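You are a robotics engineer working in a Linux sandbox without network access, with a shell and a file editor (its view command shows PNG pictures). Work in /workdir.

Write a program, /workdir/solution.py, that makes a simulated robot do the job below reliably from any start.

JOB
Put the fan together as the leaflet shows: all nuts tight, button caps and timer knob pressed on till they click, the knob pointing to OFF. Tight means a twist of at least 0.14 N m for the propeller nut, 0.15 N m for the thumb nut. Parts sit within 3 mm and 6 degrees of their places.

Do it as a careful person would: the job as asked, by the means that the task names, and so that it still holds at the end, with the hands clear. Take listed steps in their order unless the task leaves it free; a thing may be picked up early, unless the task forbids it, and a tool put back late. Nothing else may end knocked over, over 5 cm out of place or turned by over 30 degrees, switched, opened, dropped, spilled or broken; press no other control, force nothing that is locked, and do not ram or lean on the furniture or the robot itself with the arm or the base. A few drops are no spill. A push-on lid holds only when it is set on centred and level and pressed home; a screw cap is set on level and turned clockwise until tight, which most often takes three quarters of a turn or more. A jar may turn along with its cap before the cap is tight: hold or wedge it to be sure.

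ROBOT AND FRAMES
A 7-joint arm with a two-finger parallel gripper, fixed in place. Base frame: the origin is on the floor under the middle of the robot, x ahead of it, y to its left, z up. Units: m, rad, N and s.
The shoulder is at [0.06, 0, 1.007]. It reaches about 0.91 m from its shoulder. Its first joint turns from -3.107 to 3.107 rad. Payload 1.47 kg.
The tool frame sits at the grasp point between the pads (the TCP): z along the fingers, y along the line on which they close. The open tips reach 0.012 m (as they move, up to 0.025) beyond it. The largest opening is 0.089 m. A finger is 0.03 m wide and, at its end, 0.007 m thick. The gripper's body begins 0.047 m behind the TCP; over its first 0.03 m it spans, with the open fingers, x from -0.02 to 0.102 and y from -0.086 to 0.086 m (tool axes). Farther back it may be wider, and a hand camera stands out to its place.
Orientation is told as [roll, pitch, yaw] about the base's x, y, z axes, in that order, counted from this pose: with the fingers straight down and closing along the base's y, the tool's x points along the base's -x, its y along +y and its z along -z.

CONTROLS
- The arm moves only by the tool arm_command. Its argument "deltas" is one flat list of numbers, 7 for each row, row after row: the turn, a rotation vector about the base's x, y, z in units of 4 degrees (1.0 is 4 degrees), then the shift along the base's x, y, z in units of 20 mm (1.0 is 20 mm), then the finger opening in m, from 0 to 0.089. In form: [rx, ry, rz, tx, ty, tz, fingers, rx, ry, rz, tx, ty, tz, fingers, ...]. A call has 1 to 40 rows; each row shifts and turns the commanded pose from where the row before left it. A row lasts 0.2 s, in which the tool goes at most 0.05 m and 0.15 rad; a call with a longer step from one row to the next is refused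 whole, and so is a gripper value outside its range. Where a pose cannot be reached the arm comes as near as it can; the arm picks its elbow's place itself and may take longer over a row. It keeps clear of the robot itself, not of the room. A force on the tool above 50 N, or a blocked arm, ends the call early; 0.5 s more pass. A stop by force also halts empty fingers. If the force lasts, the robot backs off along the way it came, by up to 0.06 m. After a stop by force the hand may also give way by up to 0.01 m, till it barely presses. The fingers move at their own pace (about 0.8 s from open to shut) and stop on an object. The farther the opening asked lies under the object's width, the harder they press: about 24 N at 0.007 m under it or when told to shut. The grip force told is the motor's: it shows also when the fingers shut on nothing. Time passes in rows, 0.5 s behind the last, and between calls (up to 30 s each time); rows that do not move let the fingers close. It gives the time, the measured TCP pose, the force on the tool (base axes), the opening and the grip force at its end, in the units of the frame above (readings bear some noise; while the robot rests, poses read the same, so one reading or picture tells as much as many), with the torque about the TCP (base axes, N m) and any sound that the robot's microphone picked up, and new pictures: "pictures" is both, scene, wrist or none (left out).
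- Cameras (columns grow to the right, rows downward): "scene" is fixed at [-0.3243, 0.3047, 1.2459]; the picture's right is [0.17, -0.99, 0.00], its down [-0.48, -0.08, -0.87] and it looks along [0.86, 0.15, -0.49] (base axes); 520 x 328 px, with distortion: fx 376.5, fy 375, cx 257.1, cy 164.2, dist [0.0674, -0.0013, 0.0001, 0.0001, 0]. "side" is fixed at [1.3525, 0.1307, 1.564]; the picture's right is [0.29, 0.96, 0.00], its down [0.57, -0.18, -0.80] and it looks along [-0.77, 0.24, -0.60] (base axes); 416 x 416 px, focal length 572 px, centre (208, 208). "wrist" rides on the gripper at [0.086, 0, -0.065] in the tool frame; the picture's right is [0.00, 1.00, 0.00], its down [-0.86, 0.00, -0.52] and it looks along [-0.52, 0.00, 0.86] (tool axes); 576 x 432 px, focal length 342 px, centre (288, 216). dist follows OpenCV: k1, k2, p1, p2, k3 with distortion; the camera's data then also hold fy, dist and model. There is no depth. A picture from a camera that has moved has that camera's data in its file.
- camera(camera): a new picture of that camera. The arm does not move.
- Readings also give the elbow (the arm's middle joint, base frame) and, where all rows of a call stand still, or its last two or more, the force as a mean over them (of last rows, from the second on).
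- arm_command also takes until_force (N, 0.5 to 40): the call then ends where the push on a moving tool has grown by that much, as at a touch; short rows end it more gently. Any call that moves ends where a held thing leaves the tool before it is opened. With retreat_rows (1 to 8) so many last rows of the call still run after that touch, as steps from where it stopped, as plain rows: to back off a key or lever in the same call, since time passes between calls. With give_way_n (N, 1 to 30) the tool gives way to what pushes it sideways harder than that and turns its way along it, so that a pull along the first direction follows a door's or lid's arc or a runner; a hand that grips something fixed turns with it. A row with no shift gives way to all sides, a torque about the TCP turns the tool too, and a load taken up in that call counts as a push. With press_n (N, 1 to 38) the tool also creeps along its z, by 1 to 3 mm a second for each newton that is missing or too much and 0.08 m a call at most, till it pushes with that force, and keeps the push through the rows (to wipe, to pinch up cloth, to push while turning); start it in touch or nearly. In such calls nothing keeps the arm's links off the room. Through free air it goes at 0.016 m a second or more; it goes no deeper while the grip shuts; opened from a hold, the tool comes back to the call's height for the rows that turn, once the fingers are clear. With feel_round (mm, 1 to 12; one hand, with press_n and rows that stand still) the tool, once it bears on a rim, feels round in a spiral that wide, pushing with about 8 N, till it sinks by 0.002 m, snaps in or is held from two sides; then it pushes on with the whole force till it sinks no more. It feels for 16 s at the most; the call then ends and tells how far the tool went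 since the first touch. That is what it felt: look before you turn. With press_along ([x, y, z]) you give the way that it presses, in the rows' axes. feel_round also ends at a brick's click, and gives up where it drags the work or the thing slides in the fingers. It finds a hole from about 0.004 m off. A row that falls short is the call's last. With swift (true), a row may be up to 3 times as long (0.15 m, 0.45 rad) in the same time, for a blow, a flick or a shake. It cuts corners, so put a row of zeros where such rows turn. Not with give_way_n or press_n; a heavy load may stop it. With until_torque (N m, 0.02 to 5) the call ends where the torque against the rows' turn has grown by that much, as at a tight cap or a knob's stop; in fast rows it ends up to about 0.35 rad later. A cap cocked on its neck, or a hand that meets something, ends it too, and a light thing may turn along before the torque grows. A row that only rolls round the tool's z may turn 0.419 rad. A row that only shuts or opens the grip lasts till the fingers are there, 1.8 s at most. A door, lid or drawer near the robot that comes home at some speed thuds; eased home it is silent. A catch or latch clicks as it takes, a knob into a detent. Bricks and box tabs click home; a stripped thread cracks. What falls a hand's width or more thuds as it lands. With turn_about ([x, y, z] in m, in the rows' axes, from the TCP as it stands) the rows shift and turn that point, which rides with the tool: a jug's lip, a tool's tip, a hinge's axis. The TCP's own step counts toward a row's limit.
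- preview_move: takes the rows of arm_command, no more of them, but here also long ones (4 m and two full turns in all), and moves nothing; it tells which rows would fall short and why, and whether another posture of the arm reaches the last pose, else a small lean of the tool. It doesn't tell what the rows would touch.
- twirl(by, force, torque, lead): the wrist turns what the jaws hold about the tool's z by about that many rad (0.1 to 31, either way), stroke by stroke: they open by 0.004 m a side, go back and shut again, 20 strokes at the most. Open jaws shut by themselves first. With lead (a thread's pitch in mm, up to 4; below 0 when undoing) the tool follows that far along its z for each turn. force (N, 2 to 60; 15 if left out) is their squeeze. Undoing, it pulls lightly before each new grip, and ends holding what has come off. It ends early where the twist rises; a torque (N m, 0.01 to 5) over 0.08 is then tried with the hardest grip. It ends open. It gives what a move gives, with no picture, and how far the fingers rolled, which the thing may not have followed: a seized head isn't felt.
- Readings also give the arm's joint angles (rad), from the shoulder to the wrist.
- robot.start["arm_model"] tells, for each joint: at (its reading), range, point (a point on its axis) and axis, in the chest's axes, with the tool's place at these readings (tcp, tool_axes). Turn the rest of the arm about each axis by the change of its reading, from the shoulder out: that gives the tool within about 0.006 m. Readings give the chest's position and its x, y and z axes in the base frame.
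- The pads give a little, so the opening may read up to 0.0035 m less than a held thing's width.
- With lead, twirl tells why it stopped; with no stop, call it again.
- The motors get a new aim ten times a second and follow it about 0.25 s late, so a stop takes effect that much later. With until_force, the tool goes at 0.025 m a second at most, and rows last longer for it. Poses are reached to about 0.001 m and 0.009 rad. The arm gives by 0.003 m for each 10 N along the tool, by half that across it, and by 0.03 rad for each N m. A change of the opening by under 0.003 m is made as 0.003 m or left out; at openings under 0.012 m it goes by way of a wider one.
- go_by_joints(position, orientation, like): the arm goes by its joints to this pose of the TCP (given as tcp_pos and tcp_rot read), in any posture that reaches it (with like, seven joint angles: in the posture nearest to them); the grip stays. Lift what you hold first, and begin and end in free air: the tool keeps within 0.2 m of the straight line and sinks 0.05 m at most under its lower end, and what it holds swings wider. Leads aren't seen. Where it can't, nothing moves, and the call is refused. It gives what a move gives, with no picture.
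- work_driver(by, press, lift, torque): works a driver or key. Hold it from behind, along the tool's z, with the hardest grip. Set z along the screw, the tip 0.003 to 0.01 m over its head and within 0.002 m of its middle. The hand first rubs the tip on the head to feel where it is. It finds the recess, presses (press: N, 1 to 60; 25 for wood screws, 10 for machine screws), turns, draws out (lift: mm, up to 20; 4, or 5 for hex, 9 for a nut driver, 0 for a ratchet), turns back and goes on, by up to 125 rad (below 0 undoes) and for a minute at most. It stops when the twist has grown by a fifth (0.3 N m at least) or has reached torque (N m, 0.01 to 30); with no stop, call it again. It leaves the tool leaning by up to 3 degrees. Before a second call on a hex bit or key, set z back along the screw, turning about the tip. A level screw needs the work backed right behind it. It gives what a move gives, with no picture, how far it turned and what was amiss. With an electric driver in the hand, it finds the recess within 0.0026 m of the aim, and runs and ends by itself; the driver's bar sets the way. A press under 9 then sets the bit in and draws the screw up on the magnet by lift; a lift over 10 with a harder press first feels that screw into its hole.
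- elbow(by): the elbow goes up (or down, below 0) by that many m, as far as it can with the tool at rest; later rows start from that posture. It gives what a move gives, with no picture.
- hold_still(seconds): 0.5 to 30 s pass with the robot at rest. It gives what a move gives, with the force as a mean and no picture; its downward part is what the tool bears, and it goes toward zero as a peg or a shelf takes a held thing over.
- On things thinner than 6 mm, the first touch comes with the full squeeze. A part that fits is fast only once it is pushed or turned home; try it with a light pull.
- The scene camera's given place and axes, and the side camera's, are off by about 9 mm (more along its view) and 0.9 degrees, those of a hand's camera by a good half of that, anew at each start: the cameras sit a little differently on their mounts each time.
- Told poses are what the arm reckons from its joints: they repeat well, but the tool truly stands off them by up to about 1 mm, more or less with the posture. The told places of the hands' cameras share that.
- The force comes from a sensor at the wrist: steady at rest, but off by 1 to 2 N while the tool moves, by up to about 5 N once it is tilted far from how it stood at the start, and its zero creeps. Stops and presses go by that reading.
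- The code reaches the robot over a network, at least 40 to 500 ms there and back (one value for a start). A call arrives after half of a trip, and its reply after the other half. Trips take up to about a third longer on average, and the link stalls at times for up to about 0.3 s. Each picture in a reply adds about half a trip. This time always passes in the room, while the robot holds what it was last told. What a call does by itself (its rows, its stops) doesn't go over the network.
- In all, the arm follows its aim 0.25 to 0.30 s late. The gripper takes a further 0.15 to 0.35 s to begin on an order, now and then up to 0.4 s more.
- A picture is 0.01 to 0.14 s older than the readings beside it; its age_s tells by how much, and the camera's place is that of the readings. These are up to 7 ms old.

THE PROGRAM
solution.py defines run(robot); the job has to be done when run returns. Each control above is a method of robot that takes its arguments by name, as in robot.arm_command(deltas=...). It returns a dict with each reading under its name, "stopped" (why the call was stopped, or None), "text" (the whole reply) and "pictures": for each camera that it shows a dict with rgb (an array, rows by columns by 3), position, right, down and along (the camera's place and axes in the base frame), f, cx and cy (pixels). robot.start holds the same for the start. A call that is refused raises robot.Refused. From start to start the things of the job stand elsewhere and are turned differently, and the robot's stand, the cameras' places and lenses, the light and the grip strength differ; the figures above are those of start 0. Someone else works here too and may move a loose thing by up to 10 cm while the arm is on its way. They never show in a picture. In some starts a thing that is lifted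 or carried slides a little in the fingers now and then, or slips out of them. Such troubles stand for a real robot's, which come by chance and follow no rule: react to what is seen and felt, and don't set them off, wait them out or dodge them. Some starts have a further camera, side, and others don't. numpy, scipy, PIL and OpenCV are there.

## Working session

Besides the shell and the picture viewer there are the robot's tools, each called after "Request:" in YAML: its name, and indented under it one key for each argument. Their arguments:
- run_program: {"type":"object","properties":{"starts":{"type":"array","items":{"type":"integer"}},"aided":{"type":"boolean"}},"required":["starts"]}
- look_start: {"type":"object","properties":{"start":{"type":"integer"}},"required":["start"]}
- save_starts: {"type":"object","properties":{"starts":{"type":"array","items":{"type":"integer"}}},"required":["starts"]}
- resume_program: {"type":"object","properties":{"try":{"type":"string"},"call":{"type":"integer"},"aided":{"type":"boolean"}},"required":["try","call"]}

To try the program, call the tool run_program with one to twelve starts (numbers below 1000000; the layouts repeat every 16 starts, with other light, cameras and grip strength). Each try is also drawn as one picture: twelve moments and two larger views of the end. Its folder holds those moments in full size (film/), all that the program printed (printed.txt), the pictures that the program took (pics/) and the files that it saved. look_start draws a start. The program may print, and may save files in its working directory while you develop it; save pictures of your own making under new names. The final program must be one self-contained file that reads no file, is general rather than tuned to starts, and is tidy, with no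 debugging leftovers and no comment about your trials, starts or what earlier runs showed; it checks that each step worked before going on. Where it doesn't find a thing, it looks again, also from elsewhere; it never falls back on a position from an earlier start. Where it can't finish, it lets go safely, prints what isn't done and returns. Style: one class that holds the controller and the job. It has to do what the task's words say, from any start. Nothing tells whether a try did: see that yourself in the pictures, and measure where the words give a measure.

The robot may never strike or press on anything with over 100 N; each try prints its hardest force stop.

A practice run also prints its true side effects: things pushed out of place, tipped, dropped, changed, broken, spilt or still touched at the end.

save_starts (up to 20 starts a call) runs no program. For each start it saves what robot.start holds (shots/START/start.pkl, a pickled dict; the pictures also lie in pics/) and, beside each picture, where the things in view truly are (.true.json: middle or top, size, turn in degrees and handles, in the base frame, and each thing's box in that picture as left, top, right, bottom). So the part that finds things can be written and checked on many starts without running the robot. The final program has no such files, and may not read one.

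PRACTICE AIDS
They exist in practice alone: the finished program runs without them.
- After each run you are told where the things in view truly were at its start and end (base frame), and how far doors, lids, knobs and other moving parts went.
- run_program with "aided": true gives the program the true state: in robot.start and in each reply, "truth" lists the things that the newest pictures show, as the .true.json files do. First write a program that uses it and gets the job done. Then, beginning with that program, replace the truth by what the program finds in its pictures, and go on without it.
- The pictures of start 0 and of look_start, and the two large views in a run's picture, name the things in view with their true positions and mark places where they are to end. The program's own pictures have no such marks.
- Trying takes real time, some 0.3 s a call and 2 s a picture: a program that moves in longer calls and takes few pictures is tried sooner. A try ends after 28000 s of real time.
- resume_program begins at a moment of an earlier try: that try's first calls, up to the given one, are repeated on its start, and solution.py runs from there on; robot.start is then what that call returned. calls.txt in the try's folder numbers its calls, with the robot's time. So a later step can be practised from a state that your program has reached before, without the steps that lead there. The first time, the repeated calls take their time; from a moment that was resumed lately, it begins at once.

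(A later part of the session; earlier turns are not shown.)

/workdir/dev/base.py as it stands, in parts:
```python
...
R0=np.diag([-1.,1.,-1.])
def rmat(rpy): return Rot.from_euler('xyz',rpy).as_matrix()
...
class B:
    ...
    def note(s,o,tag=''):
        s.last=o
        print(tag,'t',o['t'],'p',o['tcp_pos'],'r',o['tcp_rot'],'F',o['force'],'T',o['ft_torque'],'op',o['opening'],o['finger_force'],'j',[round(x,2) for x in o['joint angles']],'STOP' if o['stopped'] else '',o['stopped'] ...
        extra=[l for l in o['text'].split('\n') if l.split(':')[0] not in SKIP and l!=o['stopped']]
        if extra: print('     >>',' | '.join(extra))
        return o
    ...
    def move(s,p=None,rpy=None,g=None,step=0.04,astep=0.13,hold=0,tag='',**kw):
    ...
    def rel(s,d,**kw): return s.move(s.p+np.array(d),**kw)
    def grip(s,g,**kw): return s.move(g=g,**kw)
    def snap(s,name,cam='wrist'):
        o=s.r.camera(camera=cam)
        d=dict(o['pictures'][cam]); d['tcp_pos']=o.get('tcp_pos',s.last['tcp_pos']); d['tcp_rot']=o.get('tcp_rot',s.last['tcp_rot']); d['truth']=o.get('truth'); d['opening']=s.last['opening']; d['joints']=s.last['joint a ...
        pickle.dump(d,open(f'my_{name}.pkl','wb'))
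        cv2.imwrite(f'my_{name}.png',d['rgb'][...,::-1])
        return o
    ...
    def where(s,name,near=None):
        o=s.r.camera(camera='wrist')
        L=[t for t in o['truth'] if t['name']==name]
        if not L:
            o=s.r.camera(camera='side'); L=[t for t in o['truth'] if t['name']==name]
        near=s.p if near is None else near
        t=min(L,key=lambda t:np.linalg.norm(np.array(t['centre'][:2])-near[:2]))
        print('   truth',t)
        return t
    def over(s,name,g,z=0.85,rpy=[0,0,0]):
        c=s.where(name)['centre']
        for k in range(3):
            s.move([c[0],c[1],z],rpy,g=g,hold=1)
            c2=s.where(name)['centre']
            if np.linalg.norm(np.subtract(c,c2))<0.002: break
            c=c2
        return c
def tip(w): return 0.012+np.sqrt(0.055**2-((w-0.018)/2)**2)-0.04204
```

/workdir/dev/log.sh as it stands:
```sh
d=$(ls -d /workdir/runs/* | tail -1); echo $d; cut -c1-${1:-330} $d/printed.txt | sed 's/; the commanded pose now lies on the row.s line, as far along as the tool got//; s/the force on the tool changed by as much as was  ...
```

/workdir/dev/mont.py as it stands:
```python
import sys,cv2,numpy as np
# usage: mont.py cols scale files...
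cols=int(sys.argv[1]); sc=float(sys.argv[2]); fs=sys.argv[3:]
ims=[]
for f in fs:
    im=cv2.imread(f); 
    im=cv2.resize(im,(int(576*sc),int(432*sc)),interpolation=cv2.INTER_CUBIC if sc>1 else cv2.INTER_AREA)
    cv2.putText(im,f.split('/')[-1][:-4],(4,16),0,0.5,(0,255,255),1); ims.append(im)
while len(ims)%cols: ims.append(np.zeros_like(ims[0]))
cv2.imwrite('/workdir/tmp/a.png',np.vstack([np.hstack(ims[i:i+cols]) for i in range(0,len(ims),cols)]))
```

View /workdir/tmp/a.png

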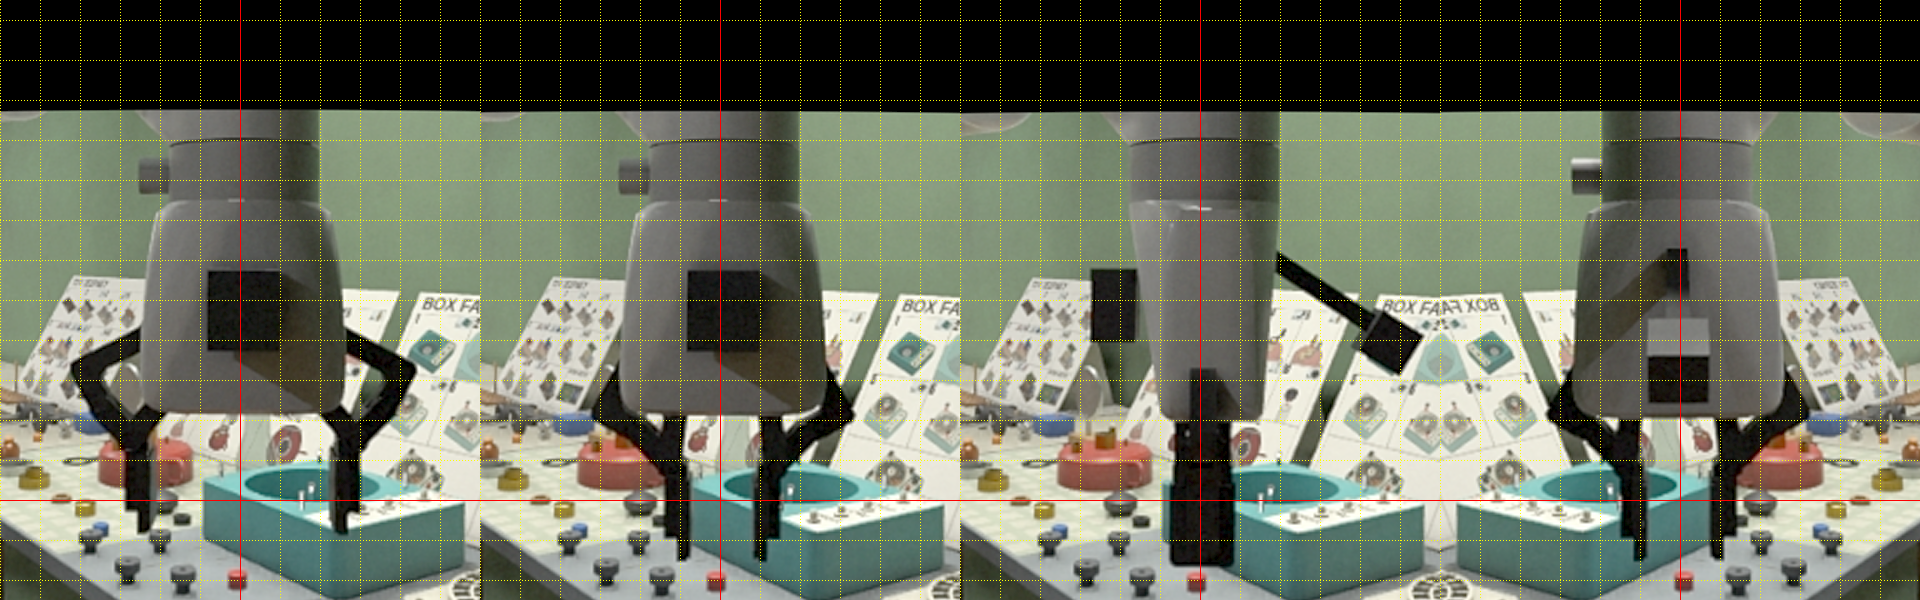

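```bash
cd /workdir; grep -n "" runs/010_start0/calls.txt | sed -n 30,42p | tr '\n' ';'; cat > dev/p1.py <<'E'
def run(robot):
    b=B(robot)
    S=[0.2855,0.5652]
    Y=[0,0,-1.57]
    print(b.where('orange propeller'))
    b.move([0.35,0.44,0.88],Y)
    for k in range(3):
        c=b.over('propeller nut',0.045,z=0.85,rpy=Y)
        b.move([c[0],c[1],0.744+tip(0.028)],step=0.02,hold=1,until_force=5)
        b.grip(0.015,hold=2)
        b.move([c[0],c[1],0.87],hold=1,step=0.02)
        if b.last['opening']>0.02: break
    b.snap('n0')
    b.move(S+[0.87],hold=1)
    b.move(S+[0.84],hold=1)
    b.rel([0,0,-0.025],step=0.001,until_force=3,tag='down'); b.snap('n1')
    b.where('propeller nut')
    b.note(robot.twirl(by=12,lead=1.25,torque=0.2),'twirl'); b.where('propeller nut');b.where('orange propeller'); b.where('fan housing'); b.snap('n2')
E
cat dev/base.py dev/p1.py > solution.py
```

```text
30:30 39.3 s camera;31:31 39.6 s camera;32:32 44.3 s arm_command;33:33 44.4 s camera;34:34 51.6 s arm_command;35:35 52.9 s arm_command;36:36 53.1 s camera;37:37 53.4 s camera;38:38 55.0 s arm_command;39:39 56.3 s arm_command;40:40 56.4 s camera;41:41 58.1 s arm_command;42:42 58.2 s camera;
```

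Request:
resume_program:
  try: "010_start0"
  call: 40
  aided: true

```text
start 0: the program ran to its end; ended at 120 s after 19 calls; force stops 0; side effects: none; picture: runs/012_start0/film.png
truly, at the start (base frame, m): shaft spacer middle [0.297, 0.386, 0.745], turned 95.0 degrees; orange propeller middle [0.645, 0.419, 0.75], turned 39.0 degrees; front grille middle [0.55, 0.613, 0.757], turned 0.0 degrees; propeller nut middle [0.393, 0.44, 0.748], turned -11.0 degrees; thumb nut middle [0.141, 0.345, 0.751], turned -76.0 degrees; thumb nut middle [0.112, 0.423, 0.751], turned -170.0 degrees; thumb nut middle [0.336, 0.437, 0.751], turned 101.0 degrees; thumb nut middle [0.193, 0.384, 0.751], turned 174.0 degrees; red button cap middle [0.257, 0.37, 0.747], turned -173.0 degrees; white button cap middle [0.144, 0.483, 0.747], turned 65.0 degrees; blue button cap middle [0.469, 0.465, 0.747], turned 134.0 degrees; timer knob middle [0.438, 0.382, 0.749], turned 83.0 degrees; fan housing middle [0.313, 0.565, 0.781], turned 0.0 degrees; filler cap middle [0.045, 0.41, 0.748], turned 0.0 degrees; smoke cap middle [0.09, 0.49, 0.754], turned 0.0 degrees
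truly, at the end (base frame, m): shaft spacer middle [0.286, 0.565, 0.773], turned 95.0 degrees; orange propeller middle [0.285, 0.567, 0.788], turned 39.0 degrees; front grille middle [0.55, 0.613, 0.757], turned 0.0 degrees; propeller nut middle [0.286, 0.564, 0.811], turned 19.0 degrees; thumb nut middle [0.141, 0.345, 0.751], turned -76.0 degrees; thumb nut middle [0.112, 0.423, 0.751], turned -170.0 degrees; thumb nut middle [0.336, 0.437, 0.751], turned 101.0 degrees; thumb nut middle [0.193, 0.384, 0.751], turned 174.0 degrees; red button cap middle [0.257, 0.37, 0.747], turned -173.0 degrees; white button cap middle [0.144, 0.483, 0.747], turned 65.0 degrees; blue button cap middle [0.469, 0.465, 0.747], turned 134.0 degrees; timer knob middle [0.438, 0.382, 0.749], turned 83.0 degrees; fan housing middle [0.313, 0.565, 0.781], turned 0.0 degrees; glass chimney middle [0.095, 0.63, 0.802], turned 0.0 degrees; smoke cap middle [0.09, 0.49, 0.754], turned 0.0 degrees; leaflet middle [0.384, 0.795, 0.873], turned 0.0 degrees
2, -0.58]  
   truth {'name': 'propeller nut', 'centre': [0.393, 0.44, 0.748], 'size': [0.028, 0.028, 0.016], 'yaw': -11.0, 'tilt': 0, 'foot_top_z': [0.74, 0.755]}
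 t 62.4 p [0.3934, 0.4403, 0.8498] r [0.001, 0.0, -1.573] F [-0.2, 0.3, -0.2] T [-0.04, -0.04, 0.01] op 0.0452 0.1 j [0.98, 0.41, -0.07, 1.86, 0.03, 0.88, -0.67]  
   truth {'name': 'propeller nut', 'centre': [0.393, 0.44, 0.748], 'size': [0.028, 0.028, 0.016], 'yaw': -11.0, 'tilt': 0, 'foot_top_z': [0.74, 0.755]}
 t 66.8 p [0.3933, 0.4407, 0.7682] r [0.001, -0.002, -1.573] F [0.2, 0.3, -0.3] T [-0.05, 0.04, 0.01] op 0.0452 0.1 j [0.97, 0.55, -0.04, 1.9, 0.04, 0.69, -0.67]  
 t 68.7 p [0.3933, 0.4408, 0.7684] r [0.001, 0.0, -1.573] F [0.2, 0.4, 0.2] T [-0.03, 0.05, 0.01] op 0.0272 23.9 j [0.97, 0.55, -0.04, 1.9, 0.04, 0.69, -0.67]  
     >> mean force: [0.15, 0.22, 0.06]
 t 70.8 p [0.3936, 0.4404, 0.8698] r [0.001, -0.002, -1.573] F [0.3, 0.2, -0.1] T [-0.03, 0.06, 0.01] op 0.0272 23.8 j [0.96, 0.38, -0.04, 1.84, 0.01, 0.93, -0.65]  
 t 73.2 p [0.2855, 0.5654, 0.8697] r [0.0, 0.004, -1.571] F [0.2, 0.0, 0.0] T [0.0, 0.03, 0.01] op 0.0272 23.8 j [1.18, 0.56, 0.01, 1.56, -0.01, 1.02, -0.38]  
 t 74.3 p [0.2858, 0.565, 0.8393] r [0.0, 0.004, -1.571] F [0.3, 0.2, 0.0] T [-0.03, 0.04, 0.01] op 0.0272 23.7 j [1.18, 0.59, 0.01, 1.59, -0.01, 0.95, -0.38]  
down t 76.5 p [0.2857, 0.5653, 0.834] r [0.0, 0.004, -1.571] F [-0.1, 0.2, 0.1] T [-0.04, 0.03, 0.01] op 0.0276 23.8 j [1.18, 0.6, 0.02, 1.6, -0.01, 0.94, -0.38] STOP stopped in row 7: the force on the tool changed by as much as was asked; the commanded pose now lies on the row's line, as far along as the tool got
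   truth {'name': 'propeller nut', 'centre': [0.286, 0.564, 0.813], 'size': [0.028, 0.028, 0.016], 'yaw': -11.0, 'tilt': 0, 'foot_top_z': [0.806, 0.821]}
twirl t 118.5 p [0.2856, 0.5645, 0.8319] r [-0.01, -0.01, 2.133] F [0.0, 0.0, -0.1] T [-0.01, 0.0, 0.0] op 0.0412 0.1 j [1.33, 0.6, -0.17, 1.62, 0.12, 0.92, 2.12]  
     >> mean force: [0.09, 0.15, -0.14] | fingers rolled: 12.008 | strokes: 5
   truth {'name': 'propeller nut', 'centre': [0.286, 0.564, 0.811], 'size': [0.028, 0.028, 0.016], 'yaw': 19.0, 'tilt': 0, 'foot_top_z': [0.803, 0.819]}
   truth {'name': 'orange propeller', 'centre': [0.285, 0.567, 0.788], 'size': [0.134, 0.132, 0.02], 'yaw': 39.0, 'tilt': 0, 'foot_top_z': [0.778, 0.798]}
   truth {'name': 'fan housing', 'centre': [0.313, 0.565, 0.781], 'size': [0.235, 0.18, 0.083], 'yaw': 0.0, 'tilt': 0, 'foot_top_z': [0.74, 0.823]}
```

```bash
cd /workdir; tail -1 runs/012_start0/calls.txt; cat > dev/p1.py <<'E'
def run(robot):
    b=B(robot)
    for k in range(5):
        o=b.note(robot.twirl(by=10,lead=1.25,torque=0.2),'twirl'); b.where('propeller nut');b.where('orange propeller'); b.where('fan housing'); b.snap(f'n{k}')
        if o['stopped']: break
E
cat dev/base.py dev/p1.py > solution.py; sed -i "s/print('   truth',t)/print('   truth',t['name'],t['centre'],t['yaw'],t['tilt'],t['foot_top_z'],{k:v for k,v in t.items() if k not in('name','centre','yaw','tilt','foot_top_z','size')})/" dev/base.py solution.py
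```

```text
59 119.4 s camera
```

Request:
resume_program:
  try: "012_start0"
  call: 59
  aided: true

```text
start 0: the program ran to its end; ended at 241 s after 15 calls; force stops 0; side effects: none; picture: runs/013_start0/film.png
truly, at the start (base frame, m): shaft spacer middle [0.297, 0.386, 0.745], turned 95.0 degrees; orange propeller middle [0.645, 0.419, 0.75], turned 39.0 degrees; front grille middle [0.55, 0.613, 0.757], turned 0.0 degrees; propeller nut middle [0.393, 0.44, 0.748], turned -11.0 degrees; thumb nut middle [0.141, 0.345, 0.751], turned -76.0 degrees; thumb nut middle [0.112, 0.423, 0.751], turned -170.0 degrees; thumb nut middle [0.336, 0.437, 0.751], turned 101.0 degrees; thumb nut middle [0.193, 0.384, 0.751], turned 174.0 degrees; red button cap middle [0.257, 0.37, 0.747], turned -173.0 degrees; white button cap middle [0.144, 0.483, 0.747], turned 65.0 degrees; blue button cap middle [0.469, 0.465, 0.747], turned 134.0 degrees; timer knob middle [0.438, 0.382, 0.749], turned 83.0 degrees; fan housing middle [0.313, 0.565, 0.781], turned 0.0 degrees; filler cap middle [0.045, 0.41, 0.748], turned 0.0 degrees; smoke cap middle [0.09, 0.49, 0.754], turned 0.0 degrees
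truly, at the end (base frame, m): orange propeller middle [0.285, 0.567, 0.788], turned 39.0 degrees; front grille middle [0.55, 0.613, 0.757], turned 0.0 degrees; propeller nut middle [0.286, 0.564, 0.806], turned 19.0 degrees; thumb nut middle [0.141, 0.345, 0.751], turned -76.0 degrees; thumb nut middle [0.112, 0.423, 0.751], turned -170.0 degrees; thumb nut middle [0.336, 0.437, 0.751], turned 101.0 degrees; thumb nut middle [0.193, 0.384, 0.751], turned 174.0 degrees; red button cap middle [0.257, 0.37, 0.747], turned -173.0 degrees; white button cap middle [0.144, 0.483, 0.747], turned 65.0 degrees; blue button cap middle [0.469, 0.465, 0.747], turned 134.0 degrees; timer knob middle [0.438, 0.382, 0.749], turned 83.0 degrees; fan housing middle [0.313, 0.564, 0.781], turned 0.0 degrees; glass chimney middle [0.095, 0.63, 0.802], turned 0.0 degrees; smoke cap middle [0.09, 0.49, 0.754], turned 0.0 degrees; leaflet middle [0.384, 0.795, 0.873], turned 0.0 degrees; filler cap middle [0.045, 0.41, 0.748], turned 0.0 degrees
twirl t 159.2 p [0.2856, 0.5641, 0.8297] r [-0.009, -0.009, 1.557] F [0.0, 0.1, -0.3] T [-0.02, -0.01, 0.01] op 0.0407 0.1 j [1.4, 0.61, -0.25, 1.61, 0.17, 0.93, 2.67]  
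     >> mean force: [0.04, 0.14, -0.24] | fingers rolled: 10.001 | strokes: 4
   truth propeller nut [0.286, 0.564, 0.809] 162.0 0 [0.801, 0.817] {}
   truth orange propeller [0.285, 0.567, 0.788] 39.0 0 [0.778, 0.798] {}
   truth fan housing [0.313, 0.564, 0.781] 0.0 0 [0.74, 0.823] {}
twirl t 210.8 p [0.2856, 0.5643, 0.8278] r [-0.011, 0.016, -2.17] F [0.1, 0.3, -0.1] T [-0.05, 0.01, 0.01] op 0.0407 0.1 j [0.93, 0.62, 0.32, 1.62, -0.22, 0.92, 0.35]  
     >> mean force: [0.1, 0.41, -0.11] | fingers rolled: 10.001 | strokes: 5
   truth propeller nut [0.286, 0.564, 0.807] -54.0 0 [0.799, 0.815] {}
   truth orange propeller [0.285, 0.567, 0.788] 39.0 0 [0.778, 0.798] {}
   truth fan housing [0.313, 0.564, 0.781] 0.0 0 [0.74, 0.823] {}
twirl t 240.3 p [0.2849, 0.5641, 0.8272] r [-0.023, 0.002, 3.093] F [0.2, 0.1, -0.1] T [-0.02, 0.03, 0.0] op 0.0405 0.1 j [1.07, 0.6, 0.14, 1.63, -0.1, 0.89, 1.3] STOP the twist at the wrist rose to the torque asked for
     >> mean force: [0.06, 0.18, -0.18] | fingers rolled: 4.887 | strokes: 4
   truth propeller nut [0.286, 0.564, 0.806] 19.0 0 [0.798, 0.814] {}
   truth orange propeller [0.285, 0.567, 0.788] 39.0 0 [0.778, 0.798] {}
   truth fan housing [0.313, 0.564, 0.781] 0.0 0 [0.74, 0.823] {}
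```

```bash
cd /workdir; tail -1 runs/013_start0/calls.txt; cat >> dev/base.py <<'E'
def tcp_for(pt,rpy,w,xoff=0.0):
    R=rmat(rpy)@R0
    return np.array(pt)-R@np.array([xoff,0,tip(w)])
E
cat > dev/p1.py <<'E'
def run(robot):
    b=B(robot)
    S=np.array([0.2855,0.5645])
    b.rel([0,0,0.07])
    th=0.45; Y=[0,th,0.9-np.pi]
    b.move([0.4,0.52,0.93],Y,g=0.055)
    c=b.where('front grille')['centre']
    c=[0.5496,0.6134]
    b.move(tcp_for(c+[0.82],Y,0.04,-0.005),hold=1); b.snap('g0')
    b.move(tcp_for(c+[0.775],Y,0.04,-0.005),hold=1,step=0.01); b.snap('g1')
    b.rel([0,0,-0.025],step=0.001,until_force=2,tag='down'); b.snap('g2')
    R=rmat(b.last['tcp_rot'])@R0; print('low corner',np.array(b.last['tcp_pos'])+R@[-0.015,0,tip(0.055)])
    b.rel([0,0,0.003])
    b.grip(0.02,hold=2)
    b.rel([0,0,0.03],step=0.01); b.where('front grille'); b.snap('g3')
    b.rel([-0.02,-0.02,0.075],step=0.02); b.where('front grille'); b.snap('g4')
    b.rel(list(S-c+0.02)+[0],step=0.02,hold=1); b.where('front grille'); b.snap('g5')
    b.rel([0,0,-0.015],step=0.01,hold=1); b.where('front grille'); b.snap('g6')
    b.rel([0,0,-0.03],step=0.001,until_force=3); b.where('front grille'); b.snap('g7')
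E
cat dev/base.py dev/p1.py > solution.py
```

```text
74 241.2 s camera
```

Request:
resume_program:
  try: "013_start0"
  call: 74
  aided: true

```text
start 0: the program ran to its end; ended at 276 s after 26 calls; force stops 0; side effects: fan grille is still touched; picture: runs/014_start0/film.png
truly, at the start (base frame, m): shaft spacer middle [0.297, 0.386, 0.745], turned 95.0 degrees; orange propeller middle [0.645, 0.419, 0.75], turned 39.0 degrees; front grille middle [0.55, 0.613, 0.757], turned 0.0 degrees; propeller nut middle [0.393, 0.44, 0.748], turned -11.0 degrees; thumb nut middle [0.141, 0.345, 0.751], turned -76.0 degrees; thumb nut middle [0.112, 0.423, 0.751], turned -170.0 degrees; thumb nut middle [0.336, 0.437, 0.751], turned 101.0 degrees; thumb nut middle [0.193, 0.384, 0.751], turned 174.0 degrees; red button cap middle [0.257, 0.37, 0.747], turned -173.0 degrees; white button cap middle [0.144, 0.483, 0.747], turned 65.0 degrees; blue button cap middle [0.469, 0.465, 0.747], turned 134.0 degrees; timer knob middle [0.438, 0.382, 0.749], turned 83.0 degrees; fan housing middle [0.313, 0.565, 0.781], turned 0.0 degrees; filler cap middle [0.045, 0.41, 0.748], turned 0.0 degrees; smoke cap middle [0.09, 0.49, 0.754], turned 0.0 degrees
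truly, at the end (base frame, m): orange propeller middle [0.285, 0.567, 0.788], turned 39.0 degrees; front grille middle [0.286, 0.565, 0.824], turned 0.0 degrees; propeller nut middle [0.286, 0.564, 0.806], turned 19.0 degrees; thumb nut middle [0.141, 0.345, 0.751], turned -76.0 degrees; thumb nut middle [0.112, 0.423, 0.751], turned -170.0 degrees; thumb nut middle [0.336, 0.437, 0.751], turned 101.0 degrees; thumb nut middle [0.193, 0.384, 0.751], turned 174.0 degrees; red button cap middle [0.257, 0.37, 0.747], turned -173.0 degrees; white button cap middle [0.144, 0.483, 0.747], turned 65.0 degrees; blue button cap middle [0.469, 0.465, 0.747], turned 134.0 degrees; timer knob middle [0.438, 0.382, 0.749], turned 83.0 degrees; fan housing middle [0.313, 0.564, 0.781], turned 0.0 degrees; glass chimney middle [0.095, 0.63, 0.802], turned 0.0 degrees; smoke cap middle [0.09, 0.49, 0.754], turned 0.0 degrees; leaflet middle [0.384, 0.795, 0.873], turned 0.0 degrees; filler cap middle [0.045, 0.41, 0.748], turned 0.0 degrees
 0.3, 0.0] T [-0.05, 0.03, 0.01] op 0.0547 0.2 j [0.78, 0.29, 0.23, 1.97, -0.24, 0.46, 0.28]  
   truth front grille [0.55, 0.613, 0.757] 0.0 0 [0.74, 0.775] {}
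 t 248.3 p [0.5455, 0.6093, 0.8437] r [0.0, 0.45, -2.246] F [0.4, 0.6, 0.1] T [-0.08, 0.05, -0.01] op 0.0547 0.0 j [0.78, 0.95, 0.2, 1.15, -0.25, 0.61, 0.13]  
 t 251.3 p [0.5468, 0.6088, 0.7991] r [0.0, 0.452, -2.248] F [0.3, 0.6, -0.4] T [-0.07, 0.01, -0.01] op 0.0547 0.0 j [0.78, 1.03, 0.18, 1.15, -0.26, 0.54, 0.14]  
down t 256.7 p [0.5465, 0.6091, 0.7792] r [0.002, 0.452, -2.246] F [0.5, 0.5, 0.9] T [-0.09, 0.02, 0.0] op 0.0547 0.0 j [0.79, 1.06, 0.17, 1.14, -0.26, 0.51, 0.14] STOP stopped in row 22: the force on the tool changed by as much as was asked; the commanded pose now lies on the row's line, as far along as the tool got
low corner [0.54403893 0.60595697 0.75307805]
 t 257.9 p [0.5464, 0.609, 0.782] r [0.0, 0.45, -2.246] F [0.2, 0.4, -0.1] T [-0.05, 0.02, 0.0] op 0.0547 0.0 j [0.78, 1.06, 0.18, 1.14, -0.26, 0.51, 0.14]  
 t 259.6 p [0.5464, 0.6091, 0.782] r [0.0, 0.452, -2.248] F [0.4, 0.6, 0.0] T [-0.04, -0.01, 0.02] op 0.0396 24.4 j [0.78, 1.06, 0.18, 1.14, -0.26, 0.51, 0.14]  
     >> mean force: [0.31, 0.35, 0.09]
 t 261.1 p [0.5464, 0.609, 0.8125] r [0.0, 0.45, -2.248] F [0.1, 0.5, -0.9] T [-0.06, 0.02, -0.01] op 0.0396 24.2 j [0.78, 1.0, 0.19, 1.15, -0.26, 0.56, 0.14]  
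   truth front grille [0.55, 0.613, 0.788] 0.0 0 [0.77, 0.805] {}
 t 263.3 p [0.5252, 0.5887, 0.8864] r [0.0, 0.448, -2.246] F [0.4, 0.4, -1.2] T [-0.05, 0.06, 0.0] op 0.0396 24.1 j [0.75, 0.78, 0.21, 1.33, -0.24, 0.6, 0.14]  
   truth front grille [0.529, 0.593, 0.863] 0.0 0 [0.845, 0.88] {}
 t 267.4 p [0.2818, 0.5608, 0.8873] r [0.0, 0.45, -2.246] F [0.5, 0.3, -1.2] T [-0.03, 0.05, 0.02] op 0.0396 23.5 j [1.09, 0.31, 0.12, 2.05, -0.45, 0.39, 0.69]  
   truth front grille [0.286, 0.565, 0.863] 0.0 0 [0.845, 0.88] {}
 t 269.3 p [0.2812, 0.5606, 0.8716] r [0.0, 0.45, -2.246] F [0.3, 0.5, -0.9] T [-0.07, 0.04, 0.0] op 0.0396 23.8 j [1.1, 0.34, 0.1, 2.06, -0.48, 0.35, 0.72]  
   truth front grille [0.285, 0.565, 0.847] 0.0 0 [0.83, 0.865] {}
 t 275.9 p [0.2819, 0.5608, 0.8482] r [0.0, 0.452, -2.248] F [-0.1, 0.3, 0.9] T [-0.12, 0.13, 0.0] op 0.0396 24.0 j [1.12, 0.38, 0.07, 2.06, -0.53, 0.3, 0.76] STOP stopped in row 28: the force on the tool changed by as much as was asked; the commanded pose now lies on the row's line, as far along as the tool got
   truth front grille [0.285, 0.565, 0.824] 0.0 0 [0.806, 0.841] {}
```

```bash
cd /workdir; bash dev/log.sh 250; cd $(ls -d runs/* | tail -1); python3 ../../dev/mont.py 3 1 my_g{0,2,3,5,6,7}.png
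```

```text
/workdir/runs/014_start0
 t 242.9 p [0.2852, 0.5639, 0.8973] r [-0.023, 0.003, 3.093] F [-0.2, 0.2, 0.0] T [-0.03, -0.03, 0.01] op 0.0888 0.1 j [1.07, 0.51, 0.15, 1.56, -0.08, 1.05, 1.29]  
 t 246.1 p [0.4001, 0.5205, 0.9303] r [0.0, 0.452, -2.246] F [0.3, 0.3, 0.0] T [-0.05, 0.03, 0.01] op 0.0547 0.2 j [0.78, 0.29, 0.23, 1.97, -0.24, 0.46, 0.28]  
   truth front grille [0.55, 0.613, 0.757] 0.0 0 [0.74, 0.775] {}
 t 248.3 p [0.5455, 0.6093, 0.8437] r [0.0, 0.45, -2.246] F [0.4, 0.6, 0.1] T [-0.08, 0.05, -0.01] op 0.0547 0.0 j [0.78, 0.95, 0.2, 1.15, -0.25, 0.61, 0.13]  
 t 251.3 p [0.5468, 0.6088, 0.7991] r [0.0, 0.452, -2.248] F [0.3, 0.6, -0.4] T [-0.07, 0.01, -0.01] op 0.0547 0.0 j [0.78, 1.03, 0.18, 1.15, -0.26, 0.54, 0.14]  
down t 256.7 p [0.5465, 0.6091, 0.7792] r [0.002, 0.452, -2.246] F [0.5, 0.5, 0.9] T [-0.09, 0.02, 0.0] op 0.0547 0.0 j [0.79, 1.06, 0.17, 1.14, -0.26, 0.51, 0.14] STOP stopped in row 22: force; the com
low corner [0.54403893 0.60595697 0.75307805]
 t 257.9 p [0.5464, 0.609, 0.782] r [0.0, 0.45, -2.246] F [0.2, 0.4, -0.1] T [-0.05, 0.02, 0.0] op 0.0547 0.0 j [0.78, 1.06, 0.18, 1.14, -0.26, 0.51, 0.14]  
 t 259.6 p [0.5464, 0.6091, 0.782] r [0.0, 0.452, -2.248] F [0.4, 0.6, 0.0] T [-0.04, -0.01, 0.02] op 0.0396 24.4 j [0.78, 1.06, 0.18, 1.14, -0.26, 0.51, 0.14]  
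     >> mean force: [0.31, 0.35, 0.09]
 t 261.1 p [0.5464, 0.609, 0.8125] r [0.0, 0.45, -2.248] F [0.1, 0.5, -0.9] T [-0.06, 0.02, -0.01] op 0.0396 24.2 j [0.78, 1.0, 0.19, 1.15, -0.26, 0.56, 0.14]  
   truth front grille [0.55, 0.613, 0.788] 0.0 0 [0.77, 0.805] {}
 t 263.3 p [0.5252, 0.5887, 0.8864] r [0.0, 0.448, -2.246] F [0.4, 0.4, -1.2] T [-0.05, 0.06, 0.0] op 0.0396 24.1 j [0.75, 0.78, 0.21, 1.33, -0.24, 0.6, 0.14]  
   truth front grille [0.529, 0.593, 0.863] 0.0 0 [0.845, 0.88] {}
 t 267.4 p [0.2818, 0.5608, 0.8873] r [0.0, 0.45, -2.246] F [0.5, 0.3, -1.2] T [-0.03, 0.05, 0.02] op 0.0396 23.5 j [1.09, 0.31, 0.12, 2.05, -0.45, 0.39, 0.69]  
   truth front grille [0.286, 0.565, 0.863] 0.0 0 [0.845, 0.88] {}
 t 269.3 p [0.2812, 0.5606, 0.8716] r [0.0, 0.45, -2.246] F [0.3, 0.5, -0.9] T [-0.07, 0.04, 0.0] op 0.0396 23.8 j [1.1, 0.34, 0.1, 2.06, -0.48, 0.35, 0.72]  
   truth front grille [0.285, 0.565, 0.847] 0.0 0 [0.83, 0.865] {}
 t 275.9 p [0.2819, 0.5608, 0.8482] r [0.0, 0.452, -2.248] F [-0.1, 0.3, 0.9] T [-0.12, 0.13, 0.0] op 0.0396 24.0 j [1.12, 0.38, 0.07, 2.06, -0.53, 0.3, 0.76] STOP stopped in row 28: force; the commande
   truth front grille [0.285, 0.565, 0.824] 0.0 0 [0.806, 0.841] {}
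```

View /workdir/tmp/a.png

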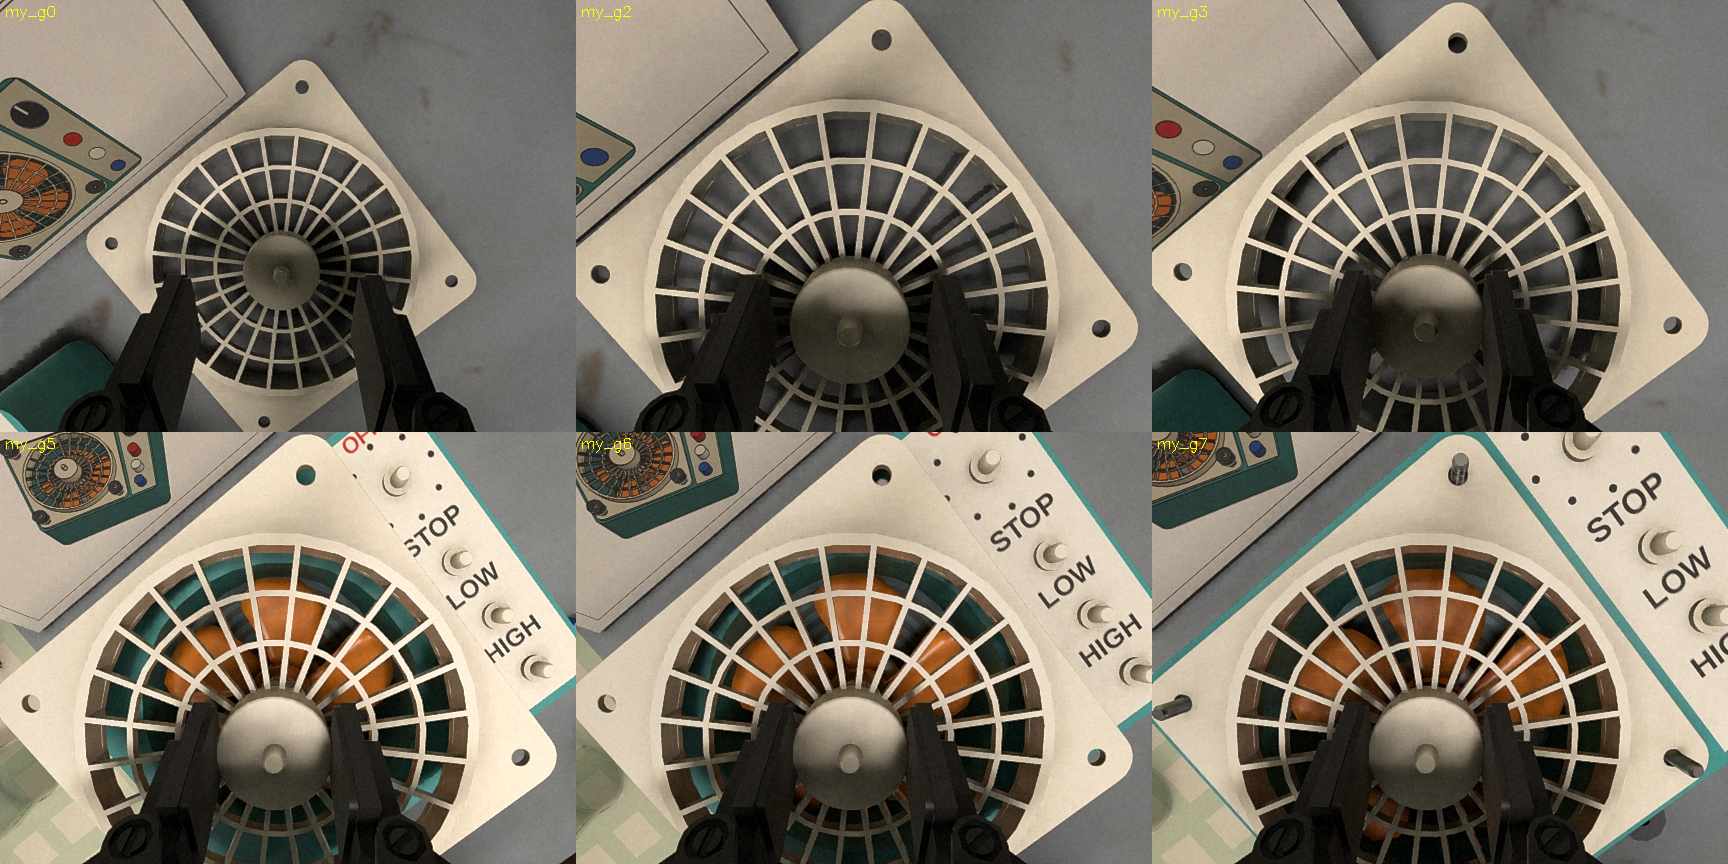

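```bash
cd /workdir; tail -1 runs/014_start0/calls.txt; cat > dev/p1.py <<'E'
def run(robot):
    b=B(robot)
    S=np.array([0.2855,0.5645])
    b.grip(0.052,hold=1)
    b.rel([0,0,0.05])
    Y=[0,0,-1.8]
    b.move([0.2,0.40,0.9],Y,g=0.04)
    for k in range(3):
        c=b.over('thumb nut',0.04,z=0.85,rpy=Y)
        b.move([c[0],c[1],0.753+tip(0.025)],step=0.02,hold=1,until_force=5); b.snap('t0')
        b.grip(0.015,hold=2)
        b.move([c[0],c[1],0.88],hold=1,step=0.02)
        if b.last['opening']>0.02: break
    b.snap('t1')
    P=list(S+[-0.071,-0.071])
    b.move(P+[0.88],hold=1)
    b.move(P+[0.866],hold=1); b.snap('t2'); b.where('thumb nut')
    b.rel([0,0,-0.025],step=0.001,until_force=3,tag='down'); b.snap('t3')
    b.where('thumb nut')
    for k in range(8):
        o=b.note(robot.twirl(by=12,lead=1.0,torque=0.21),'twirl'); b.where('thumb nut'); b.where('fan housing'); b.snap(f'n{k}')
        if o['stopped']: break
E
cat dev/base.py dev/p1.py > solution.py
```

```text
100 276.4 s camera
```

Request:
resume_program:
  try: "014_start0"
  call: 100
  aided: true

```text
start 0: the program ran to its end; ended at 470 s after 34 calls; force stops 0; side effects: none; picture: runs/015_start0/film.png
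truly, at the start (base frame, m): shaft spacer middle [0.297, 0.386, 0.745], turned 95.0 degrees; orange propeller middle [0.645, 0.419, 0.75], turned 39.0 degrees; front grille middle [0.55, 0.613, 0.757], turned 0.0 degrees; propeller nut middle [0.393, 0.44, 0.748], turned -11.0 degrees; thumb nut middle [0.141, 0.345, 0.751], turned -76.0 degrees; thumb nut middle [0.112, 0.423, 0.751], turned -170.0 degrees; thumb nut middle [0.336, 0.437, 0.751], turned 101.0 degrees; thumb nut middle [0.193, 0.384, 0.751], turned 174.0 degrees; red button cap middle [0.257, 0.37, 0.747], turned -173.0 degrees; white button cap middle [0.144, 0.483, 0.747], turned 65.0 degrees; blue button cap middle [0.469, 0.465, 0.747], turned 134.0 degrees; timer knob middle [0.438, 0.382, 0.749], turned 83.0 degrees; fan housing middle [0.313, 0.565, 0.781], turned 0.0 degrees; filler cap middle [0.045, 0.41, 0.748], turned 0.0 degrees; smoke cap middle [0.09, 0.49, 0.754], turned 0.0 degrees
truly, at the end (base frame, m): orange propeller middle [0.284, 0.567, 0.788], turned 39.0 degrees; front grille middle [0.285, 0.565, 0.823], turned 0.0 degrees; propeller nut middle [0.285, 0.564, 0.806], turned 19.0 degrees; thumb nut middle [0.141, 0.345, 0.751], turned -76.0 degrees; thumb nut middle [0.112, 0.423, 0.751], turned -170.0 degrees; thumb nut middle [0.336, 0.437, 0.751], turned 101.0 degrees; thumb nut middle [0.214, 0.493, 0.821], turned 150.0 degrees; red button cap middle [0.257, 0.37, 0.747], turned -173.0 degrees; white button cap middle [0.144, 0.483, 0.747], turned 65.0 degrees; blue button cap middle [0.469, 0.465, 0.747], turned 134.0 degrees; timer knob middle [0.438, 0.382, 0.749], turned 83.0 degrees; fan housing middle [0.313, 0.564, 0.781], turned 0.0 degrees; smoke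 cap middle [0.09, 0.49, 0.754], turned 0.0 degrees; glass chimney middle [0.095, 0.63, 0.802], turned 0.0 degrees; filler cap middle [0.045, 0.41, 0.748], turned 0.0 degrees; cork seal middle [-0.025, 0.41, 0.744], turned 0.0 degrees
22, 0.3842, 0.8801] r [0.0, -0.005, -1.794] F [0.1, 0.1, -0.2] T [-0.01, 0.0, 0.01] op 0.0248 21.7 j [0.9, -0.09, 0.34, 2.4, 0.04, 0.83, -0.14]  
 t 292.4 p [0.2145, 0.4934, 0.8798] r [0.0, -0.004, -1.794] F [-0.3, 0.0, -0.2] T [0.0, -0.05, 0.01] op 0.0248 21.5 j [0.94, 0.27, 0.36, 1.98, -0.12, 0.92, 0.0]  
 t 293.5 p [0.2144, 0.493, 0.8662] r [0.0, -0.005, -1.794] F [-0.2, 0.1, -0.2] T [-0.03, -0.03, 0.01] op 0.0248 21.9 j [0.94, 0.29, 0.35, 2.0, -0.13, 0.88, 0.01]  
   truth thumb nut [0.215, 0.493, 0.839] 174.0 0 [0.828, 0.85] {}
down t 297.5 p [0.2146, 0.4936, 0.8534] r [-0.002, -0.005, -1.794] F [0.0, -0.1, 0.3] T [-0.02, 0.02, 0.0] op 0.0248 21.5 j [0.99, 0.31, 0.29, 2.0, -0.12, 0.85, 0.0] STOP stopped in row 14: the force on the tool changed by as much as was asked; the commanded pose now lies on the row's line, as far along as the tool got
   truth thumb nut [0.215, 0.493, 0.826] 175.0 0 [0.815, 0.837] {}
twirl t 339.0 p [0.2149, 0.4932, 0.8519] r [0.002, -0.009, 1.906] F [0.1, 0.1, 0.1] T [-0.01, 0.01, 0.0] op 0.0377 0.1 j [1.16, 0.29, 0.11, 2.02, -0.04, 0.83, 2.52]  
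     >> mean force: [0.07, 0.11, 0.26] | fingers rolled: 12.008 | strokes: 5
   truth thumb nut [0.215, 0.493, 0.825] -153.0 0 [0.814, 0.836] {}
   truth fan housing [0.313, 0.564, 0.781] 0.0 0 [0.74, 0.823] {}
twirl t 391.2 p [0.2149, 0.4928, 0.8503] r [-0.007, -0.005, 2.471] F [0.1, 0.1, 0.0] T [-0.02, 0.01, 0.01] op 0.0377 0.0 j [1.04, 0.3, 0.24, 2.02, -0.09, 0.82, 2.0]  
     >> mean force: [-0.01, 0.16, -0.09] | fingers rolled: 12.008 | strokes: 5
   truth thumb nut [0.214, 0.493, 0.823] -118.0 0 [0.812, 0.834] {}
   truth fan housing [0.313, 0.564, 0.781] 0.0 0 [0.74, 0.823] {}
twirl t 442.8 p [0.2137, 0.4931, 0.8488] r [-0.021, -0.012, 3.039] F [-0.1, 0.2, 0.3] T [-0.04, -0.03, 0.01] op 0.0372 0.1 j [0.94, 0.3, 0.34, 2.04, -0.12, 0.8, 1.45]  
     >> mean force: [-0.25, 0.25, 0.36] | fingers rolled: 12.008 | strokes: 5
   truth thumb nut [0.214, 0.493, 0.821] -82.0 0 [0.81, 0.832] {}
   truth fan housing [0.313, 0.564, 0.781] 0.0 0 [0.74, 0.823] {}
twirl t 469.2 p [0.214, 0.4925, 0.8488] r [-0.012, 0.021, -1.696] F [-0.1, 0.3, -0.1] T [-0.05, -0.02, 0.0] op 0.0364 0.1 j [0.72, 0.34, 0.57, 2.04, -0.23, 0.81, -0.02] STOP the twist at the wrist rose to the torque asked for
     >> mean force: [-0.26, 0.48, -0.05] | fingers rolled: 2.583 | strokes: 3
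   truth thumb nut [0.214, 0.493, 0.821] 150.0 0 [0.81, 0.832] {}
   truth fan housing [0.313, 0.564, 0.781] 0.0 0 [0.74, 0.823] {}
```

```bash
cd /workdir; bash dev/log.sh 250 | head -30; cd $(ls -d runs/* | tail -1); python3 ../../dev/mont.py 3 1 my_t{0,1,2,3}.png $(ls my_n*.png | tail -2)
```

```text
/workdir/runs/015_start0
 t 278.2 p [0.282, 0.5607, 0.8481] r [-0.002, 0.452, -2.248] F [0.1, 0.6, 0.1] T [-0.09, 0.0, -0.01] op 0.0519 0.1 j [1.12, 0.38, 0.07, 2.06, -0.53, 0.3, 0.76]  
     >> mean force: [0.03, 0.47, 0.25]
 t 279.3 p [0.2815, 0.5605, 0.8976] r [-0.002, 0.45, -2.248] F [0.5, 0.4, 0.0] T [-0.07, 0.05, 0.01] op 0.0519 0.1 j [1.07, 0.29, 0.14, 2.05, -0.43, 0.41, 0.67]  
 t 281.0 p [0.1989, 0.4, 0.9003] r [0.0, -0.002, -1.793] F [0.1, 0.0, -0.1] T [-0.01, 0.02, 0.0] op 0.04 0.0 j [0.92, -0.07, 0.31, 2.32, 0.03, 0.89, -0.13]  
   truth thumb nut [0.193, 0.384, 0.751] 174.0 0 [0.74, 0.762] {}
 t 282.5 p [0.1926, 0.3841, 0.8497] r [0.0, -0.005, -1.794] F [0.1, 0.2, 0.0] T [-0.03, 0.01, 0.0] op 0.04 0.0 j [0.92, -0.02, 0.32, 2.44, 0.01, 0.73, -0.12]  
   truth thumb nut [0.193, 0.384, 0.751] 174.0 0 [0.74, 0.762] {}
 t 286.5 p [0.1926, 0.3842, 0.7777] r [0.0, -0.005, -1.794] F [-0.1, 0.0, 0.0] T [0.0, -0.03, 0.0] op 0.04 0.0 j [0.92, 0.17, 0.3, 2.48, -0.1, 0.51, -0.03]  
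 t 288.5 p [0.1926, 0.3842, 0.7779] r [0.0, -0.005, -1.794] F [-0.2, 0.1, 0.2] T [-0.02, -0.03, 0.0] op 0.0248 21.4 j [0.92, 0.17, 0.31, 2.48, -0.1, 0.51, -0.03]  
     >> mean force: [-0.26, 0.02, 0.23]
 t 290.6 p [0.1922, 0.3842, 0.8801] r [0.0, -0.005, -1.794] F [0.1, 0.1, -0.2] T [-0.01, 0.0, 0.01] op 0.0248 21.7 j [0.9, -0.09, 0.34, 2.4, 0.04, 0.83, -0.14]  
 t 292.4 p [0.2145, 0.4934, 0.8798] r [0.0, -0.004, -1.794] F [-0.3, 0.0, -0.2] T [0.0, -0.05, 0.01] op 0.0248 21.5 j [0.94, 0.27, 0.36, 1.98, -0.12, 0.92, 0.0]  
 t 293.5 p [0.2144, 0.493, 0.8662] r [0.0, -0.005, -1.794] F [-0.2, 0.1, -0.2] T [-0.03, -0.03, 0.01] op 0.0248 21.9 j [0.94, 0.29, 0.35, 2.0, -0.13, 0.88, 0.01]  
   truth thumb nut [0.215, 0.493, 0.839] 174.0 0 [0.828, 0.85] {}
down t 297.5 p [0.2146, 0.4936, 0.8534] r [-0.002, -0.005, -1.794] F [0.0, -0.1, 0.3] T [-0.02, 0.02, 0.0] op 0.0248 21.5 j [0.99, 0.31, 0.29, 2.0, -0.12, 0.85, 0.0] STOP stopped in row 14: force; the c
   truth thumb nut [0.215, 0.493, 0.826] 175.0 0 [0.815, 0.837] {}
twirl t 339.0 p [0.2149, 0.4932, 0.8519] r [0.002, -0.009, 1.906] F [0.1, 0.1, 0.1] T [-0.01, 0.01, 0.0] op 0.0377 0.1 j [1.16, 0.29, 0.11, 2.02, -0.04, 0.83, 2.52]  
     >> mean force: [0.07, 0.11, 0.26] | fingers rolled: 12.008 | strokes: 5
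   truth thumb nut [0.215, 0.493, 0.825] -153.0 0 [0.814, 0.836] {}
   truth fan housing [0.313, 0.564, 0.781] 0.0 0 [0.74, 0.823] {}
twirl t 391.2 p [0.2149, 0.4928, 0.8503] r [-0.007, -0.005, 2.471] F [0.1, 0.1, 0.0] T [-0.02, 0.01, 0.01] op 0.0377 0.0 j [1.04, 0.3, 0.24, 2.02, -0.09, 0.82, 2.0]  
     >> mean force: [-0.01, 0.16, -0.09] | fingers rolled: 12.008 | strokes: 5
   truth thumb nut [0.214, 0.493, 0.823] -118.0 0 [0.812, 0.834] {}
   truth fan housing [0.313, 0.564, 0.781] 0.0 0 [0.74, 0.823] {}
twirl t 442.8 p [0.2137, 0.4931, 0.8488] r [-0.021, -0.012, 3.039] F [-0.1, 0.2, 0.3] T [-0.04, -0.03, 0.01] op 0.0372 0.1 j [0.94, 0.3, 0.34, 2.04, -0.12, 0.8, 1.45]  
     >> mean force: [-0.25, 0.25, 0.36] | fingers rolled: 12.008 | strokes: 5
   truth thumb nut [0.214, 0.493, 0.821] -82.0 0 [0.81, 0.832] {}
   truth fan housing [0.313, 0.564, 0.781] 0.0 0 [0.74, 0.823] {}
twirl t 469.2 p [0.214, 0.4925, 0.8488] r [-0.012, 0.021, -1.696] F [-0.1, 0.3, -0.1] T [-0.05, -0.02, 0.0] op 0.0364 0.1 j [0.72, 0.34, 0.57, 2.04, -0.23, 0.81, -0.02] STOP the twist at the wrist rose to the torque asked for
```

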